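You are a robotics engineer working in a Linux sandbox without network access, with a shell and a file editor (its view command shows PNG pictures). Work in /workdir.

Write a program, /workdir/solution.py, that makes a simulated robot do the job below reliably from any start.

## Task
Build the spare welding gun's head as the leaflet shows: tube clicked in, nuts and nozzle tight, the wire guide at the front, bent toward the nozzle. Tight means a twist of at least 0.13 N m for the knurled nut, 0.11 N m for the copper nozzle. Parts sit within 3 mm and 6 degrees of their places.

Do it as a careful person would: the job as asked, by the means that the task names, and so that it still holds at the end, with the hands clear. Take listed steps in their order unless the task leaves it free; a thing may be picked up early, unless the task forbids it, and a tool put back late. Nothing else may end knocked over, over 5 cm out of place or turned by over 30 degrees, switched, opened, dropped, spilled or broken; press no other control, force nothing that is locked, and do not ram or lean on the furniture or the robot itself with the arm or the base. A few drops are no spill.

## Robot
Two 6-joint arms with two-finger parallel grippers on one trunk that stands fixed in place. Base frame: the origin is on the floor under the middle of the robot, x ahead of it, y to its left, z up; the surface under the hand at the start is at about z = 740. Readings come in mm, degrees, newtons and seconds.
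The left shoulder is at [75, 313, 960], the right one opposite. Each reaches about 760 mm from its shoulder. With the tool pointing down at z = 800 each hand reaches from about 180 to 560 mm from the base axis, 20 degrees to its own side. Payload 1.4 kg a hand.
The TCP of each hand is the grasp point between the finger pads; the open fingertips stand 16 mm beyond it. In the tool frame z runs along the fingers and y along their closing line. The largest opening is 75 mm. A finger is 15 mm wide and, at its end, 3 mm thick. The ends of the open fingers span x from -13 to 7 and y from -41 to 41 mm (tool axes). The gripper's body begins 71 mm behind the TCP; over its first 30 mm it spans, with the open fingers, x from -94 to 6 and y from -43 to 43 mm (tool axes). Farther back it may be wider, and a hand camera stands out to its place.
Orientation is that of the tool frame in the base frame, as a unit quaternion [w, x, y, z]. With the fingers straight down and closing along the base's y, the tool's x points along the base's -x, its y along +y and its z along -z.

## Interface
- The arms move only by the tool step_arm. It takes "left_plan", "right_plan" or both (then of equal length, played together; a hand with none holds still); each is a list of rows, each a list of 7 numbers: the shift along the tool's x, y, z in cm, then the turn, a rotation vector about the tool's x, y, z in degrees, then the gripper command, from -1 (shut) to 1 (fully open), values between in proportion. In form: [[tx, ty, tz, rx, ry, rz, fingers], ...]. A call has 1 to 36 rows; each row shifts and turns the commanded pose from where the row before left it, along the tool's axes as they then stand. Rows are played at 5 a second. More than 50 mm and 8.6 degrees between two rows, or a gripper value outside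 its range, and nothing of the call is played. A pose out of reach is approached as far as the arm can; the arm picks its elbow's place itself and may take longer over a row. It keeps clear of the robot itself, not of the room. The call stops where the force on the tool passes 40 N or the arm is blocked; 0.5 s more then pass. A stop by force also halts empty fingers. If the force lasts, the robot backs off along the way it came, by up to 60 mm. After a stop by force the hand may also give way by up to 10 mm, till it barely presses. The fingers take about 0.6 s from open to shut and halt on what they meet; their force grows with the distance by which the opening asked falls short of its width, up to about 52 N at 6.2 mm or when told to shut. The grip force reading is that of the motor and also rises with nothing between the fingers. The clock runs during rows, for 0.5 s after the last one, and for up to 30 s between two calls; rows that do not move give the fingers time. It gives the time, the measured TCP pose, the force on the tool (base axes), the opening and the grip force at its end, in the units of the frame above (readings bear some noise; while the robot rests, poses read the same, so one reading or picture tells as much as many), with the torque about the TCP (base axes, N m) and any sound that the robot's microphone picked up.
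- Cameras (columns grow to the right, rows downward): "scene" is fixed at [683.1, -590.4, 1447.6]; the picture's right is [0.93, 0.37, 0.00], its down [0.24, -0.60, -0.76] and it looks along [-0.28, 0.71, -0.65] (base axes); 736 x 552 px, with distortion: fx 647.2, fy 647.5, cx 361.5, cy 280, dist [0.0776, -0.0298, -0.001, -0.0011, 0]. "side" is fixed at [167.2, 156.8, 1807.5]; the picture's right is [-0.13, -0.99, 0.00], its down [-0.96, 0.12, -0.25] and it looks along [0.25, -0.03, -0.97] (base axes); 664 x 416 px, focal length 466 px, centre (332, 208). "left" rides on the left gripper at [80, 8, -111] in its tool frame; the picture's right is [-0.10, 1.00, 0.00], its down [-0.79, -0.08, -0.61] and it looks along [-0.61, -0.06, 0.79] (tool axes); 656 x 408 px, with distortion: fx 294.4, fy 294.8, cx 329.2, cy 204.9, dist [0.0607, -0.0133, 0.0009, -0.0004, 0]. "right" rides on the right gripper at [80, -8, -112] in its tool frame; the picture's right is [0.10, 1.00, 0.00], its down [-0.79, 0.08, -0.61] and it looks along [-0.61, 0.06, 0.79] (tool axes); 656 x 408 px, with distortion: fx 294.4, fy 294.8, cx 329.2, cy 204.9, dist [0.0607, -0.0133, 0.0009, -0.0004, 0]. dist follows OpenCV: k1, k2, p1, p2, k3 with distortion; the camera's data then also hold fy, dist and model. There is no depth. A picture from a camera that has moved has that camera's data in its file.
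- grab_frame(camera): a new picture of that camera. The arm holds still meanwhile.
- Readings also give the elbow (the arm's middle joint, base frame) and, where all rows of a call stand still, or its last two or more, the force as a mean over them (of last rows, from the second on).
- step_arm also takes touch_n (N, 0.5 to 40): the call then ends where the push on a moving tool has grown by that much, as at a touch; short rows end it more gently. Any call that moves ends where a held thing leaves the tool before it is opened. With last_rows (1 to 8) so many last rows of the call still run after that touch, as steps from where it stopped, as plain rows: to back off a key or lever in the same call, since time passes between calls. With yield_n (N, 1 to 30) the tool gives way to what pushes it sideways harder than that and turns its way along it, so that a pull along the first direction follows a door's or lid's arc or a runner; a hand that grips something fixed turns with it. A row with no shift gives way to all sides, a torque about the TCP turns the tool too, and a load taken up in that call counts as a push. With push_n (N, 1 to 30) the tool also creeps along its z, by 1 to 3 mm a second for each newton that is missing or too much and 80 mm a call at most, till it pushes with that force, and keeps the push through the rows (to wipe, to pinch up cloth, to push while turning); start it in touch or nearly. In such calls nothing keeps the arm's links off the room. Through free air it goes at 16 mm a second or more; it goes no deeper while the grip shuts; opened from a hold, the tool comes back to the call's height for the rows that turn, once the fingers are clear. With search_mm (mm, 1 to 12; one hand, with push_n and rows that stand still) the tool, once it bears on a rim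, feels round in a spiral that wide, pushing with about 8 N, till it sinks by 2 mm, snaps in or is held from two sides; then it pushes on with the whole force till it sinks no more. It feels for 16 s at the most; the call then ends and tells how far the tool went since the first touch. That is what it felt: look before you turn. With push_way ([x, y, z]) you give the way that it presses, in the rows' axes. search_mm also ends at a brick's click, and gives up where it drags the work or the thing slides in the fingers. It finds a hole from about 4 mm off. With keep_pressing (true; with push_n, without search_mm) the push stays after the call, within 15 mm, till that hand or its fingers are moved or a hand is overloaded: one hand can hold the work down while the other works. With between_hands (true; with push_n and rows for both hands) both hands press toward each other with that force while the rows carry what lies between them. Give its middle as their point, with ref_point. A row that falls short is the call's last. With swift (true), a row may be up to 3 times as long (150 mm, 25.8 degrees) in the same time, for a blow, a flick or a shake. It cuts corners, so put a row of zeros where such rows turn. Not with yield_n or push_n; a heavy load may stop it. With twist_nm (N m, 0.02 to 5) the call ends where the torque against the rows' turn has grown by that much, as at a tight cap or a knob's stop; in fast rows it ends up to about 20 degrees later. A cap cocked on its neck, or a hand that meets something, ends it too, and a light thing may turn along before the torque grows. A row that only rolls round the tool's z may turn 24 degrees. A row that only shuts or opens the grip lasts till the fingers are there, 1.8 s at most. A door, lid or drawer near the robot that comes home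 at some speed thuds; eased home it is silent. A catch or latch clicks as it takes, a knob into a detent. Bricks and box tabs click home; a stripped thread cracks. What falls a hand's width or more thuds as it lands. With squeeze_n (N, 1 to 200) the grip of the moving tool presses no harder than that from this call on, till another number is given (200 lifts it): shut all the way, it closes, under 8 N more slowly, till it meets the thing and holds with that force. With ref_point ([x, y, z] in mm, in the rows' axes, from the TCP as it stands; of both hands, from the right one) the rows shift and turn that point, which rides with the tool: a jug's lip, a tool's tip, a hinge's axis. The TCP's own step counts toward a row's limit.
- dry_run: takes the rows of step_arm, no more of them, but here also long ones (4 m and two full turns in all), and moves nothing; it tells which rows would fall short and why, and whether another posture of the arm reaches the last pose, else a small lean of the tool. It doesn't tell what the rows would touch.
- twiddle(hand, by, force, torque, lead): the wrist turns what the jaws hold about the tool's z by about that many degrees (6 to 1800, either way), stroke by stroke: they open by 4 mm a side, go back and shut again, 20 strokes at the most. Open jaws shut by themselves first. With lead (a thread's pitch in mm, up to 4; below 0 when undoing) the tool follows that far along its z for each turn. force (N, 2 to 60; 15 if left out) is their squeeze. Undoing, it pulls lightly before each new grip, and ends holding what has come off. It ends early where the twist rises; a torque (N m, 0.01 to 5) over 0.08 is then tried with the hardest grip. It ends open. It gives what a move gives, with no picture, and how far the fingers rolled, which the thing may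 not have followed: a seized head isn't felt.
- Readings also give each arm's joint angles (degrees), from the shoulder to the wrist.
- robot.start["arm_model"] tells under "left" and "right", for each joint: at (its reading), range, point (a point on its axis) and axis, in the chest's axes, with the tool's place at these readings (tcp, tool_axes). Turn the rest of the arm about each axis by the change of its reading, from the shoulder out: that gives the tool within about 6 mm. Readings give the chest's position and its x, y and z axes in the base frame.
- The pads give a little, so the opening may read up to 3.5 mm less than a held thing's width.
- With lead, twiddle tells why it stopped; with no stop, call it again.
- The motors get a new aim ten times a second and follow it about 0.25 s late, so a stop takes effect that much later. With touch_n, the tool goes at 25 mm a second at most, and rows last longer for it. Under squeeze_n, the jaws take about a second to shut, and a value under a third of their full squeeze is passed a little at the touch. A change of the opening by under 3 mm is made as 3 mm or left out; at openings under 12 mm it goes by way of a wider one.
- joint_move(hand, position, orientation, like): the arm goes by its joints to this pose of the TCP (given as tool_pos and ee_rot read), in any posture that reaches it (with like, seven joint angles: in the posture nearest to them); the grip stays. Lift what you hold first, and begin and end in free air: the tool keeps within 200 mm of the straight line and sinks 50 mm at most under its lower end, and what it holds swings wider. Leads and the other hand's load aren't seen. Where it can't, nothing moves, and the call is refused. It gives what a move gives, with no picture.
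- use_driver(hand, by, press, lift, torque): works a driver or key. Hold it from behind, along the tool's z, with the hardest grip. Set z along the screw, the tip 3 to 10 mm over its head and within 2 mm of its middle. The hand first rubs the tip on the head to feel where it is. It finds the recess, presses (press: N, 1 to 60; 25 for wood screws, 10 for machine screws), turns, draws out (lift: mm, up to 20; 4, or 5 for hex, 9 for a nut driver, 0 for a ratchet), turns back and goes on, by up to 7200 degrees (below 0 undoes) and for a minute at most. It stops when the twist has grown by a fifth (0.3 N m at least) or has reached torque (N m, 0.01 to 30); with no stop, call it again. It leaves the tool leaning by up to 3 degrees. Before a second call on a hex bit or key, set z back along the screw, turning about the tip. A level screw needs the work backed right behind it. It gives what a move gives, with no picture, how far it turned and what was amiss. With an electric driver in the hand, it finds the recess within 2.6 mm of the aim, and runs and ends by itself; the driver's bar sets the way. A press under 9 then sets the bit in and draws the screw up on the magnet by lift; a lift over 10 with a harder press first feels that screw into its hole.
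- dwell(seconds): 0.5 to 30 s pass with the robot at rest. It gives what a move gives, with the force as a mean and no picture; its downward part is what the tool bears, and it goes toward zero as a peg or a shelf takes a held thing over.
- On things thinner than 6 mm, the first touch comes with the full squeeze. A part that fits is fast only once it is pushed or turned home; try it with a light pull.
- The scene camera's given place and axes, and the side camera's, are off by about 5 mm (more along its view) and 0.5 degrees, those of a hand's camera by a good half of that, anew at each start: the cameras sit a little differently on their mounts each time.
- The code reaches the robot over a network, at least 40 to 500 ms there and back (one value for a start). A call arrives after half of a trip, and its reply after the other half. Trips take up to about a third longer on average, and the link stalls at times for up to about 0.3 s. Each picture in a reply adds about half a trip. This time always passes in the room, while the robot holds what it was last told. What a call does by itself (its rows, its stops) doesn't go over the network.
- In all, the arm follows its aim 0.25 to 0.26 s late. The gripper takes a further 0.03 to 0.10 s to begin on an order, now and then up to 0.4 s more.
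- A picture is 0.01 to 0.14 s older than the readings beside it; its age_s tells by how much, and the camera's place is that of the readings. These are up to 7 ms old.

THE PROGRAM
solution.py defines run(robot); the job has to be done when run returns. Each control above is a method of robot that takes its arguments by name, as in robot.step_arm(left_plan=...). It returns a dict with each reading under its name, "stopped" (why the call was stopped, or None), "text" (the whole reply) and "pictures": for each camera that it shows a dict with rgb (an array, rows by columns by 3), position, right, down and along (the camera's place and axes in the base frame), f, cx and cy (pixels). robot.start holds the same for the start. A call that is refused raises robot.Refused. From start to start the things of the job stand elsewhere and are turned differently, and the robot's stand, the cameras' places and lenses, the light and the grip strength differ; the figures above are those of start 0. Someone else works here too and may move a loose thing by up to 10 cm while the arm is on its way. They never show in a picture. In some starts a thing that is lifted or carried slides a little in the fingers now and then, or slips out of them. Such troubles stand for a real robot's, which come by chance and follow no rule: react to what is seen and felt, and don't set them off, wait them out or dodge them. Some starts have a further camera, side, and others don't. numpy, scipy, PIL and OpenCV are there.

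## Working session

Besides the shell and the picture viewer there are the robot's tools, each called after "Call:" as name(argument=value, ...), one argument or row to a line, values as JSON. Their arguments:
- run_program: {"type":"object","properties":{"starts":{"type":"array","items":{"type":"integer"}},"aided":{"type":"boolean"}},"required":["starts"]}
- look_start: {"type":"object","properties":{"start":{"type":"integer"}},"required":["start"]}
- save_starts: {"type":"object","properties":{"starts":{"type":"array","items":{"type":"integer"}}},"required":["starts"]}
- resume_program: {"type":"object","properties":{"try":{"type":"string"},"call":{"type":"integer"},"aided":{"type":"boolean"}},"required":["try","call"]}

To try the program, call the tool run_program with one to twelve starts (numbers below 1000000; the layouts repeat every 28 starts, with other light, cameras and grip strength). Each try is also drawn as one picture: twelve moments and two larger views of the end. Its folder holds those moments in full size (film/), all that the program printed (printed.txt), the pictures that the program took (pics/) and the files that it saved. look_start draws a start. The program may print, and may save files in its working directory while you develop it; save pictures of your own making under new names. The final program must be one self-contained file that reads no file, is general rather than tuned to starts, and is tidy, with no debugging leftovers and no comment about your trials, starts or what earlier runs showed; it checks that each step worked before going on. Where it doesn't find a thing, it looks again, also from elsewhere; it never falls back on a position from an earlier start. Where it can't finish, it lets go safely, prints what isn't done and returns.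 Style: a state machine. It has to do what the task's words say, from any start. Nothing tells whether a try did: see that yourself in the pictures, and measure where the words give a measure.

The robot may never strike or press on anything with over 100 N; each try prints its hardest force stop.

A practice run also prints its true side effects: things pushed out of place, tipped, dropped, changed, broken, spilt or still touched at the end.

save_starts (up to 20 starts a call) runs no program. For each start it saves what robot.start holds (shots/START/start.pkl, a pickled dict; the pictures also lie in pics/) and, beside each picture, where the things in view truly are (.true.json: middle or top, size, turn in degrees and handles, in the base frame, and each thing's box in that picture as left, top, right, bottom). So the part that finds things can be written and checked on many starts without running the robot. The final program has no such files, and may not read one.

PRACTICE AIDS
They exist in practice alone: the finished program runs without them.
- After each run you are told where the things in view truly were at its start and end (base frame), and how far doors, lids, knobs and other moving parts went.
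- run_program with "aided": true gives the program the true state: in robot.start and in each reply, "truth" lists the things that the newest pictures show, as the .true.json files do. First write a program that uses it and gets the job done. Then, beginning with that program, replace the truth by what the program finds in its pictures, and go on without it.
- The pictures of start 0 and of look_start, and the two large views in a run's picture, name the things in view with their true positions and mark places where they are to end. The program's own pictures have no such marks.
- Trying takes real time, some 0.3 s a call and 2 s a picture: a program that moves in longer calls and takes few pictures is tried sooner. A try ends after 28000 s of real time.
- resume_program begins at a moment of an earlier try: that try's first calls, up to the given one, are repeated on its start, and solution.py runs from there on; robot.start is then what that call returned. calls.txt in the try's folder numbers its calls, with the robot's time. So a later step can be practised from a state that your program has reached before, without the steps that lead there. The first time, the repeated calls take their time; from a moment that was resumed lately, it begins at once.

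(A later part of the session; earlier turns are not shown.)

```bash
cd /workdir; ls; wc -l src/*; cat dev/mk.sh; cat dev/full.py; cat dev/devtail.py
```

```text
dev
pics
runs
shots
solution.py
src
start0
tmp
  162 src/a_geometry.py
  333 src/b_shapes.py
  165 src/c_vision.py
  312 src/d_world.py
  272 src/e_motion.py
  215 src/f_parts.py
  191 src/g_looking.py
  262 src/h_hands.py
  206 src/i_job.py
 2118 total
#!/bin/bash
# mk.sh [tail.py]: solution.py = src/*.py + devtail + tail
cd /workdir; cat src/*.py ${1:+dev/devtail.py dev/$1} > solution.py; python -c "import ast;ast.parse(open('solution.py').read())" && wc -l solution.py
DEV['most']=3
def run(robot):
    job=Job(robot); drive(job,job.survey)

# ---- development only
import pickle, time, os
np.set_printoptions(precision=2,suppress=True,linewidth=200)
DEV=dict(calls=0,views=[],t0=time.time())
_call=Room.call
def _count(self,name,**kw):
    DEV['calls']+=1; r=_call(self,name,**kw); self.readings.pop('pictures',None)
    LOG.append(dict(call=DEV['calls'],name=name,kw={k:v for k,v in kw.items() if 'plan' not in k},text=r['text'],q=[a.q for a in self.arms],cmd=[a.command for a in self.arms],tool=[a.tool for a in self.arms]))
    if r.get('stopped'): say(f"   [{DEV['calls']}] stopped:",r['stopped'].replace('; the commanded pose is now the measured one',' (c=m)'))
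    for line in r['text'].split('\n'):
        if 'out of reach' in line: say(f"   [{DEV['calls']}] !!",line[-110:])
        if any(w in line.lower() for w in ('sound','click','thud','crack','heard','microphone')): say(f"   [{DEV['calls']}] !!",line)
    return r
Room.call=_count
_view=Room.view
def _keep(self,arm):
    reply=self.call("grab_frame",camera=arm.hand); data=reply["pictures"][arm.hand]
    DEV['views'].append(dict(data=data,hand=arm.hand,call=DEV['calls'],readings=dict(self.readings),fits=[]))
    return View(data,arm,self)
Room.view=_keep
_accepts=View.accepts
def _logm(self,thing,m,least):
    ok=_accepts(self,thing,m,least); d=untwist(inverse(inverse(self.arm.camera)@thing.pose)@m.pose)
    DEV['views'][-1]['fits'].append((thing.name,m.pose,ok,m.quality,self.colour_share(thing.shape,m.pose),0,m.samples,d))
    return ok
View.accepts=_logm
def fits(names=None):
    v=DEV['views'][-1]; return f"v{len(DEV['views'])-1} "+'; '.join(f"{f[0][:4]}{'' if f[2] else ' FAIL'} q{f[3]:.2f} c{f[4]:.2f} n{f[6]}" for f in v['fits'] if names is None or f[0] in names)
def checkpoint(job,name):
    robot=job.room.robot; job.room.robot=None
    pickle.dump((job,DEV['calls']),open(f'ck_{name}.pkl','wb')); job.room.robot=robot
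    say(f"== checkpoint {name} call {DEV['calls']} t={job.room.readings['t']} real={time.time()-DEV['t0']:.0f}")
def restore(robot,path):
    import sys
    class U(pickle.Unpickler):
        def find_class(self,m,n): return globals()[n] if n in globals() and isinstance(globals()[n],type) and not m.startswith(('numpy','scipy','builtins')) else super().find_class(m,n)
    job,DEV['calls']=U(open(path,'rb')).load(); job.room.robot=robot; return job
def dump(): pickle.dump(DEV['views'],open('views.pkl','wb')); pickle.dump(LOG,open('log.pkl','wb'))
def _register():
    import sys,types
    m=types.ModuleType('soldev'); sys.modules['soldev']=m
    for n,c in list(globals().items()):
        if isinstance(c,type) and c.__module__==Room.__module__ and c is not Room: c.__module__='soldev'; setattr(m,n,c)
    Room.__module__='soldev'; m.Room=Room
_register()


LOG=[]
TRACE=open('trace.txt','w')
def say(*a): print(*a,file=TRACE,flush=True)
def f1(v): return '['+' '.join(f'{x:.1f}' for x in v)+']'
def tru(room,name,near=None):
    T=[t for t in room.readings.get('truth',[]) if t['name']==name]
    if near is not None and T: T=[min(T,key=lambda t:norm(np.array(t['centre'][:2])-near))]
    return ' | '.join(f"{t['centre']} yaw {t['yaw']} tilt {t['tilt']} z {t['foot_top_z']}" for t in T)
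def _note(self,tag,height=0):
    arm=self.arm; goal=self.move.goal; d=untwist(self.part.pose@inverse(goal)); lead=arm.poses(arm.command)[-1][:3,3]-arm.tool[:3,3]
    say(f"  [{DEV['calls']}] {tag:6s} off {f1(self.offset-[0,0,height])} rot {f1(d[3:])} lead {f1(lead)} F {f1(arm.reading('wrist_force'))}",
        (fits([self.part.name])+' '+tru(arm.room,self.part.name,apply(inverse(arm.room.base.pose),self.part.pose[:3,3])[:2])) if tag=='hover' else '')
Fitting.note=_note
_stroke=Screwing.stroke
def _logs(self,torque):
    c=DEV['calls']; r=_stroke(self,torque); a=self.arm
    say(f"  [{DEV['calls']}] stroke {torque} -> {r[0]:.0f} {r[1]} calls {DEV['calls']-c} gap {a.gap} M {a.reading('moment')[2]} F {f1(a.reading('wrist_force'))} off {f1((a.tool-self.at(self.angle))[:3,3])}"); return r
Screwing.stroke=_logs
_sinit=Screwing.__init__
def _logi(self,room,part):
    _sinit(self,room,part); say(f"  screwing {self.arm.hand} arc {self.arc} tilt {180-lean(self.grasp):.0f} tip {FINGERS[1].height(self.grasp):.1f}")
Screwing.__init__=_logi
_inspect=Lookout.inspect
def _login(self,arm,part):
    for off in _inspect(self,arm,part):
        say('  inspect',f1(off),'v%d q%.2f c%.2f'%(len(DEV['views'])-1,*DEV['views'][-1]['fits'][-1][3:5]),tru(self.room,part.name,apply(inverse(self.room.base.pose),part.goal[:3,3])[:2])); yield off
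Lookout.inspect=_login
def drive(job,state,until=None):
    "Job.run with a trace and checkpoints"
    room=job.room; line=[]
    try:
        while state:
            name=state.__name__; n=11-len(job.todo)
            if name=='next_part' or name=='screw':
                checkpoint(job,f"{n}{'s'*(name=='screw')}")
            if until and until(job,name): break
            say(f"[{DEV['calls']}] t={room.readings['t']:.0f} {name.upper()} {job.part.name if job.todo else ''}")
            try:
                state=state()
                if name=='plan' and state.__name__=='approach':
                    m=job.move; say(f"  {m.arm.hand} width {m.width} open {m.opening:.0f} tilt {180-lean(job.part.pose@m.approach):.0f}->{180-lean(m.goal@m.grasp):.0f} tcp {f1(m.grasp[:3,3])} {'FIT' if m.stop is None else 'STAGE '+f1(m.stop[:2,3])} at {f1(job.part.pose[:3,3])} lean {lean(job.part.pose):.0f}")
                if name=='approach': say('  ',fits())
                if name=='survey': say('  unknown:',[t.name for t in room.things if not t.known and t.name!='stand'])
            except Trouble as trouble:
                print(f"[{DEV['calls']}] Trouble in {name}: {trouble}."); say(f"[{DEV['calls']}] TROUBLE {trouble}",fits() if DEV['views'] else '')
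                job.failed=state; job.troubles+=1; state=job.recover if job.troubles<=DEV.get('most',MOST_TROUBLES) else job.give_up
    finally:
        dump(); print(f"end: calls {DEV['calls']} t={room.readings['t']} real={time.time()-DEV['t0']:.0f} todo {len(job.todo)}")

_play=Arm.play
_press=Arm.press
def _logp(self,point,forces):
    t0=self.tool
    def play(*a,**k):
        r=_play(self,*a,**k); d=untwist(self.tool@inverse(t0)); say(f"  [{DEV['calls']}] press moved {f1(apply(self.tool@inverse(t0),point)-point)} rot {f1(d[3:])} dq {f1(self.command-self.q)} F {f1(self.reading('wrist_force'))} gap {self.gap}"); return r
    self.play=play
    try: return _press(self,point,forces)
    finally: del self.play
Arm.press=_logp
_doubt=ArmModel.doubt
def _logd(self): say(f"  [{DEV['calls']}] DOUBT",fits()); _doubt(self)
ArmModel.doubt=_logd

_adv=Arm.advance
def _loga(self,goal,upward,slack,look):
    def lk():
        g=look(); say(f"  [{DEV['calls']}] glance tool-in-goal {f1(untwist(inverse(g)@self.tool))} goal moved {f1((g-goal)[:3,3])}",fits()[-60:]); return g
    return _adv(self,goal,upward,slack,lk)
Arm.advance=_loga

import builtins
def print(*a,**k):
    if 'is in its place' not in str(a[0]) and 'Not done' not in str(a[0]): builtins.print(*a,**k)

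def freshen(job):
    new={p.name:p for p in parts_in_order()}
    for t in job.room.things:
        if t.name in new: t.shape=new[t.name].shape
        t.shiny=any(s.colour in('grey','brass') for s in t.shape.solids)
    return job
def which(robot,run):
    for d in __import__('glob').glob(f'/workdir/runs/{run:03d}_start*'):
        for c in __import__('glob').glob(d+'/ck_*.pkl'):
            try: job=restore(robot,c)
            except Exception: continue
            if abs(job.room.readings['t']-robot.start['t'])<3 and norm(np.array(job.room.readings['left_tool_pos'])-robot.start['left_tool_pos'])+norm(np.array(job.room.readings['right_tool_pos'])-robot.start['right_tool_pos'])<8:
                print('restored',c); return freshen(job)
```

```bash
cd /workdir; cat src/h_hands.py
```

```text
# ---------------------------------------------------------------------------------------------
# Fitting a held part, and turning a threaded one
# ---------------------------------------------------------------------------------------------

SPOTS = np.mgrid[-6:6.1:0.3, -6:6.1:0.3].reshape(2, -1).T
DIAGONALS = [np.array([x, y]) / math.sqrt(2) for y in (-1, 1) for x in (-1, 1)]
ROCKING = ((1.5, 0), (2.2, 1.5), (3, -1.5), (3.8, 1.5), (4.6, -1.5), (5.4, 1.5))
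HOOKING = ((8, 10, 3), (5, 10, 9), (-7, 10, 9), (-8, 10, -12), (-12, 3, -4))
LEDGE, BOSS_HEIGHT, INSIDE = 139.0, 12.0, 3.4
TIGHT = {"nut": 0.13, "nozzle": 0.11}
PUSHES, DRAW = (10, 16, 22, 28), 3.0
KNURLS = {"nut": (15.5, 20), "nozzle": (2, 22)}


def leaning(height, corner, tilt, yaw=0.0, push=8.0):
    """A station in which the part leans, and is pushed, toward one of its corners."""
    return height, push * corner, (-tilt * corner[1], tilt * corner[0], yaw)


class Fitting:
    """Brings a held part into its place. Heights are counted from there."""

    def __init__(self, lookout, move):
        self.lookout, self.move, self.arm, self.part = lookout, move, move.arm, move.part

    def at(self, height, spot=(0, 0), tilt=(0, 0, 0)):
        """The tool's pose that puts the part there."""
        goal = self.move.goal
        middle = goal[:3, 3]
        return twist([*middle + (*spot, height), *tilt]) @ shift(*-middle) @ goal @ inverse(self.part.node.pose)

    @property
    def offset(self):
        return self.part.pose[:3, 3] - self.move.goal[:3, 3]

    def feasible(self):
        """Whether the hand, as the part now lies in it, can go all the way."""
        q = self.arm.joints(np.array([self.at(height) for height in (0, self.part.rise + 10)]))
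        points = self.lookout.room.obstacles()
        gaps = [shape.clearance(poses, points, 5) for shape, poses in self.arm.bodies(q, self.arm.gap)[:-1]]
        return joint_room(q).min() > 1 and np.min(gaps) > -3

    def hover(self, mouth, spot, sweep, gain):
        """Brings the part just above a mouth, by sight. It comes from the same side each time, which
        takes up the play of the joints. What it still misses by is kept as the trim of the next moves."""
        away = self.move.goal[:2, 3] - self.arm.home[:2]
        side = spot + sweep * np.array([-away[1], away[0]]) / norm(away)
        for _ in range(4):
            self.arm.glide(*(self.at(mouth + z, s) for z, s in ((10, spot), (10, side), (8, spot), (4, spot))), pace=6, gain=gain)
            self.lookout.sight(self.arm)
            off, gain = self.offset - (*spot, mouth + 4), 0.7
            self.trim = off * [0.4, 0.4, 1]
            self.note("hover", mouth)
            if norm(off[:2]) < 0.9 and abs(off[2]) < 3:
                return

    def note(self, tag, height=0):
        pass

    def slide(self, *stations, **options):
        """Moves through (height, spot, tilt) with no correction, so the part presses on what is in its way."""
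        self.arm.glide(*(shift(*-self.trim) @ self.at(*station) for station in stations), gain=0, **options)

    def land(self, mouth, spot, depth):
        """Sets the part down on a mouth; true if it goes in by depth."""
        self.slide((mouth - depth - 2.2, spot), pace=2)
        if -2 < mouth - depth - self.offset[2] < 0.2:
            self.slide((mouth - depth - 5.2, spot), pace=2)
        self.note("land", mouth)
        return mouth - self.offset[2] > depth

    def enter(self, mouth, depth=INSIDE):
        """Tries the likeliest spot that is left, allowing for the way in which the part drifts as it comes down.
        The camera errs most along its line of sight."""
        sight = SPOTS @ turn(2, azimuth_of((self.part.pose - self.arm.camera)[:2, 3]))[:2, :2]
        odds, drift = (1 + norm(sight / (1.6, 0.9)) ** 2) ** -2, np.zeros(2)
        for k in range(20):
            spot = SPOTS[odds.argmax()]
            self.hover(mouth, spot - drift, 7, 0.0 if k else 0.8)
            if self.land(mouth, spot - drift, depth):
                return
            drift += (self.offset[:2] - spot) / (k + 2)
            odds *= 1 - 0.9 * np.exp(-norm(SPOTS - self.offset[:2]) ** 2)
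        raise Trouble(f"the {self.part.name} does not go on")

    def joint_rooms(self, stations):
        return joint_room(self.arm.joints(np.array([self.at(*station) for station in stations])))

    def corners(self, height, tilt):
        """The corners toward which the part can lean, those that leave the joints most room first."""
        room = self.joint_rooms(leaning(height, corner, tilt) for corner in DIAGONALS)
        return [DIAGONALS[k] for k in np.argsort(-room) if room[k] >= min(2, room.max())]

    def hook_on(self, mouth):
        """The ring fits the boss too closely to be aimed at it. So it is set down askew, with one corner
        hanging beside the boss, and drawn back until that corner catches and the ring drops."""
        corners = self.corners(mouth, 10)
        for k in range(8):
            self.slide(*(leaning(mouth + z, corners[k % len(corners)], tilt, (0, 2, -2)[k % 3], push)
                         for z, tilt, push in HOOKING), pace=3, spin=2)
            self.note("hook", mouth)
            if mouth - self.offset[2] > INSIDE:
                return
            self.hover(mouth + 6, np.zeros(2), 2, 0.0)
        raise Trouble(f"the {self.part.name} does not go onto the boss")

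    def lower(self, floor, ledge=None):
        """Slides the part down to a height. It leans to pass the ledge where the studs get thicker;
        where it sticks it is rocked, toward each corner in turn."""
        aim, straight, corners = self.offset[2], True, self.corners(self.offset[2], 5)
        if ledge is not None:
            aim = ledge - 8
            self.slide(*(leaning(height, corners[0], 3.5) for height in (self.offset[2], aim)), pace=3, spin=2)
        for k in range(18):
            height = self.offset[2]
            self.note("lower", aim)
            if height > max(aim + 6, floor + 8):
                self.slide(*(leaning(aim, corners[k % len(corners)], *way) for way in ROCKING), pace=5, spin=1.2)
                straight = False
            elif aim > floor - 7 or not straight:
                aim, straight = max(min(height, aim) - 12, floor - 7), True
                self.slide((aim,), pace=4)
            else:
                self.slide((floor - 1,), pace=4)
                return
        raise Trouble(f"the {self.part.name} sticks on its way down")

    def holds_fast(self):
        """A light pull, which lifts a loose part out."""
        self.slide((22,), pace=4)
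        self.note("pull")
        if self.offset[2] > 8:
            return False
        self.slide((0,), pace=4)
        return True

    def click_in(self):
        for _ in range(3):
            self.enter(self.part.rise)
            self.lower(0)
            if self.arm.press(self.part.pose[:3, 3], PUSHES) or self.holds_fast():
                return
        raise Trouble(f"the {self.part.name} does not click in")

    def creep(self, start, stop, height, spot):
        """Takes the aim from one height toward another in small steps, until the part has passed a height."""
        way = np.sign(stop - start)
        for aim in np.arange(start, stop, 2.5 * way):
            self.slide((aim, spot), pace=3)
            self.note("creep", aim)
            if way * (self.offset[2] - height) > 0:
                return True
        return False

    def hang_in(self):
        """The wire guide tips the guide arm as far as the play of its ring allows. So it is lifted again, which
        lets the arm lie flat, and draws the arm forward until the ring bears on the boss, before it is let down."""
        self.enter(self.part.rise, depth=5.5)
        middle = ((self.part.place - self.move.goal)[0, 3], 0)
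        self.slide((9, middle, (3, 0, 0)), (-2, middle, (3, 0, 0)), pace=3, spin=2)
        self.note("in")
        for _ in range(3):
            self.creep(2, 20, self.offset[2] + 3.5, middle)
            socket, lifted = apply(self.part.pose, 10 * EZ), self.offset[2]
            self.arm.bear(socket, -DRAW * EY)
            self.note("drawn")
            seated = self.creep(lifted - 2, -12, 1.0, middle)
            self.arm.bear(socket, (0.7 if seated else 1) * DRAW * EY)
            self.note("eased")
            if seated:
                return
        raise Trouble(f"the {self.part.name} sticks in its socket")

    def start_thread(self):
        """Presses a threaded part on and gives it as much of a first turn as the joints allow."""
        mouth, turns = self.part.rise, [((0, 0), (0, 0, yaw)) for yaw in range(-12, 1, 3)]
        self.enter(mouth)
        turned = turns[np.minimum(self.joint_rooms((mouth, *turned) for turned in turns), 2).argmax()]
        self.slide((mouth - 24,), (mouth - 24, *turned), pace=4, spin=2)
        self.note("turned")
        if norm(self.offset[:2]) > 3.5 or mouth - self.offset[2] < INSIDE:
            raise Trouble(f"the {self.part.name} has missed its thread")
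        self.slide((mouth, *turned), pace=4)
        self.note("eased")

    def run(self):
        part = self.part
        if part.kind == "plate":
            self.enter(part.rise)
            self.lower(0, LEDGE - part.place[2, 3])
        elif part.kind == "arm":
            self.enter(part.rise)
            self.lower(BOSS_HEIGHT + 14)
            self.hook_on(BOSS_HEIGHT)
            self.lower(0)
        elif part.kind == "tube":
            self.click_in()
        elif part.kind == "wire":
            self.hang_in()
        else:
            self.start_thread()


class Screwing:
    """Turns a threaded part clockwise, in the longest strokes that one of the hands can make.
    The open hand swings back at a height that is clear, and dips to grip."""

    DIP = 3.5

    def __init__(self, room, part):
        self.part, grasps, choices = part, turning_grasps(*KNURLS[part.kind]), []
        for arm in room.arms:
            reach = Reach(arm, part, grasps, part.goal, 0, SWINGING)
            reach.test()
            worst = reach.costs
            for steps in range(1, 10):
                worst = np.maximum(worst, np.roll(reach.costs, -steps, 0))
                choices.append((worst.min() + 40 / steps, arm, reach, steps, *np.unravel_index(worst.argmin(), worst.shape)))
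        cost, self.arm, reach, steps, last, k = min(choices, key=lambda choice: choice[0])
        if not np.isfinite(cost):
            raise Trouble(f"neither hand can turn the {part.name}")
        self.grasp = shift(z=-self.DIP) @ part.turns[last] @ grasps.holds[k] @ grasps.hands[k]
        self.arc, self.width, self.opening = 15.0 * steps, grasps.widths[k], reach.openings[last, k]
        self.upward = reach.upward[(last + steps) % len(part.turns), k]
        self.angle = self.arc

    def at(self, angle, lift=0.0):
        return self.part.goal @ shift(z=lift) @ turn(2, angle) @ self.grasp

    def swing(self, angle, hop=0.0, **options):
        """Moves round the part's axis, higher by hop on the way."""
        angles = np.linspace(self.angle, angle, 2 + int(abs(angle - self.angle) / 10))[1:]
        stopped = self.arm.glide(*(self.at(a, hop * (a != angle)) for a in angles), gain=0, **options)
        self.angle = angle + heading(inverse(self.at(angle) @ inverse(self.grasp)) @ self.arm.tool @ inverse(self.grasp)) * bool(stopped)
        return stopped or ""

    def stroke(self, torque):
        """Takes a new grip and turns; gives the angle turned and whether the torque ended it."""
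        arm = self.arm
        arm.opening = self.opening
        if self.angle < self.arc:
            self.swing(self.arc, self.DIP)
        arm.settle(self.at(self.arc), 2.0, 1.5, 2)
        arm.shut(200)
        if abs(arm.gap - self.width + 1.5) > 3.5:
            raise Trouble(f"the {self.part.name} is not between the fingers")
        stopped = self.swing(0.0, -6.0, twist_nm=torque)
        if stopped and "torque" not in stopped:
            raise Trouble(f"the hand lost the {self.part.name} or was stopped while turning it")
        return self.arc - self.angle, bool(stopped)

    def run(self):
        """Spins the part down, tightens it, and proves that it then bears more than the twist asked."""
        for _ in range(int(4500 / self.arc)):
            if self.stroke(0.1)[1]:
                self.stroke(0.2)
                angle, stopped = self.stroke(TIGHT[self.part.kind] + 0.02)
                if stopped and angle < 30:
                    return
        raise Trouble(f"the {self.part.name} does not get tight")
```

```bash
cd /workdir; cat src/i_job.py
```

```text
# ---------------------------------------------------------------------------------------------
# The state machine
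# ---------------------------------------------------------------------------------------------

MOST_TROUBLES = 8


class Job:
    """Each state is a method that does one step and gives the next state."""

    def __init__(self, robot):
        self.room = Room(robot)
        self.lookout = Lookout(self.room)
        self.todo = list(self.lookout.parts)
        self.arm, self.move, self.failed, self.troubles, self.confirmed = None, None, None, 0, False

    @property
    def part(self):
        return self.todo[0]

    def run(self, state):
        while state:
            try:
                state = state()
            except Trouble as trouble:
                print(f"Trouble: {trouble}.")
                self.failed, self.troubles = state, self.troubles + 1
                state = self.recover if self.troubles <= MOST_TROUBLES else self.give_up

    def survey(self):
        for arm in self.room.arms[::-1]:
            self.lookout.survey(arm)
        return self.next_part

    def next_part(self):
        self.troubles = 0
        return self.plan if self.todo else self.finish

    def find(self):
        last = self.part.pose
        self.lookout.seek(self.part)
        self.confirmed = norm((self.part.pose - last)[:3, 3]) < 10
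        return self.plan

    def plan(self):
        if not self.part.known:
            return self.find
        stops = table_stops(self.room, self.part, self.lookout.ground, self.part.rests[:3])
        self.move = next_move(self.room, self.part, stops)
        self.arm = self.move.arm
        return self.approach

    def approach(self):
        """Goes near the part and makes sure that it is still there, unless a second look has just confirmed that."""
        move, arm, part = self.move, self.arm, self.part
        planned, confirmed, self.confirmed = part.pose, self.confirmed, False
        arm.opening = move.opening
        arm.travel(arm.joints(backed_off(planned @ move.approach, move.in_upward)))
        view = self.room.view(arm)
        missing = part not in self.lookout.refresh(view) and (not part.known or view.showing(part) >= 25)
        if missing and confirmed:
            self.lookout.put(part, planned, 2, 3)
            return self.take
        moved = untwist(inverse(planned) @ part.pose)
        if norm(moved[:3]) > 15 or norm(moved[3:]) > 15:
            return self.plan
        if missing:
            part.known = False
            raise Trouble(f"the {part.name} is not where it was")
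        return self.take

    def take(self):
        move, arm, part = self.move, self.arm, self.part
        arm.advance(part.pose @ move.approach, move.in_upward, np.clip((move.opening - move.width) / 6, 0.6, 2),
                    lambda: self.lookout.glance(arm, part) @ move.approach)
        off = untwist(inverse(part.pose @ move.approach) @ arm.tool) * [1, 0, 1, 0, 1, 0]
        arm.shut(30 if part.kind == "plate" else 200)
        if abs(arm.gap - move.width + 1.5) > 3.5 or arm.gap < 0.5:
            raise Trouble(f"the {part.name} is not between the fingers")
        lift = max(move.lift, part.over_head * (part.goal[2, 3] + part.rise + 5 - part.pose[2, 3])) + 12
        arm.take_on(part, move.grasp @ twist(off))
        lifted = shift(z=lift) @ arm.tool
        arm.glide(lifted)
        arm.settle(lifted, 8, 6, 2)
        return self.fit if move.stop is None else self.set_down

    def let_go(self, opening, upward):
        arm = self.arm
        arm.unload()
        arm.opening = opening
        arm.glide(backed_off(arm.tool, upward))

    def set_down(self):
        """Leaves the part on the table, to be taken anew."""
        arm, part = self.arm, self.part
        stop = self.move.goal if self.move.stop is not None else resting_place(self.room, arm, self.lookout.ground)

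        def at(height):
            return shift(z=height) @ stop @ inverse(part.node.pose)

        arm.travel(arm.joints(at(30)))
        self.lookout.sight(arm)
        for height in (14, 6, -1):
            arm.glide(at(height), pace=5, gain=0.8)
        arm.settle(at(0), 5, 1.5, 1)
        self.let_go(self.move.release, self.move.out_upward or self.move.stop is None)
        self.lookout.put(part, stop, 3, 4)
        return self.plan

    def fit(self):
        fitting = Fitting(self.lookout, self.move)
        self.arm.travel(self.arm.joints(fitting.at(self.part.rise + 20)))
        self.lookout.sight(self.arm)
        if not fitting.feasible():
            return self.set_down
        fitting.run()
        self.part.fast = self.part.kind not in TIGHT
        self.let_go(self.move.release, self.move.out_upward)
        return self.check

    def screw(self):
        screwing = Screwing(self.room, self.part)
        arm = self.arm = screwing.arm
        arm.opening = screwing.opening
        arm.travel(arm.joints(backed_off(screwing.at(screwing.arc), screwing.upward)))

        def look():
            self.lookout.measure_head(self.room.view(arm))
            return screwing.at(screwing.arc)

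        arm.advance(look(), screwing.upward, 2, look)
        screwing.run()
        self.part.fast = True
        arm.opening = screwing.opening
        arm.glide(backed_off(arm.tool, screwing.upward))
        return self.check

    def check(self):
        """Sees whether the part sits in its place, or ready to be screwed down."""
        part, last = self.part, None
        loose_thread = part.kind in TIGHT and not part.fast
        for off in self.lookout.inspect(self.arm, part):
            if norm(off[:2]) < 2.5 and norm(off[3:] * [1, 1, 0.3]) < 4.5 and off[2] < (part.rise if loose_thread else 2.5):
                break
            last = part.pose
        else:
            part.known, part.fast = last is not None, part.loose_fit
            if part.known:
                self.lookout.put(part, last, 1, 2)
            raise Trouble(f"the {part.name} does not sit in its place")
        if loose_thread:
            return self.screw
        if not part.fast:
            raise Trouble(f"the {part.name} is not fast")
        self.room.belief.reset(part.node, part.goal, variances(0.4, 0.4, 0.3, 0.3, 0.3, 1.0))
        part.fitted = True
        print(f"The {part.name} is in its place.")
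        self.todo.pop(0)
        return self.next_part

    def recover(self):
        """Frees the hand and goes on from what is still true."""
        arm = self.arm
        if arm is None:
            return self.survey
        arm.resync()
        arm.still(3)
        if not arm.load and arm.gap > 1.5:
            arm.opening = min(max(arm.gap + 10, arm.opening), FULL_GAP)
        part = self.part
        rise = part.goal[2, 3] + part.rise + 15 - part.pose[2, 3] if arm.load and part.over_head else 30
        arm.glide(shift(z=max(rise, 10)) @ arm.tool, pace=8, gain=0)
        if arm.load and self.failed == self.fit and self.troubles % 2:
            return self.fit
        if self.failed in (self.take, self.fit):
            part.grasps.avoid(self.move.index)
        if arm.load:
            return self.set_down
        if self.failed == self.take:
            part.known &= part.over_head
        return self.check if part.over_head and self.failed != self.check else self.plan

    def give_up(self):
        for part in self.todo:
            print(f"Not done: {part.name}.")
        try:
            if self.arm and self.arm.load:
                self.set_down()
        except Trouble as trouble:
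            print(f"Trouble: {trouble}.")
        return self.finish

    def finish(self):
        for arm in self.room.arms:
            try:
                arm.park()
            except Trouble as trouble:
                print(f"Trouble: {trouble}.")
        return None


def run(robot):
    job = Job(robot)
    job.run(job.survey)
```

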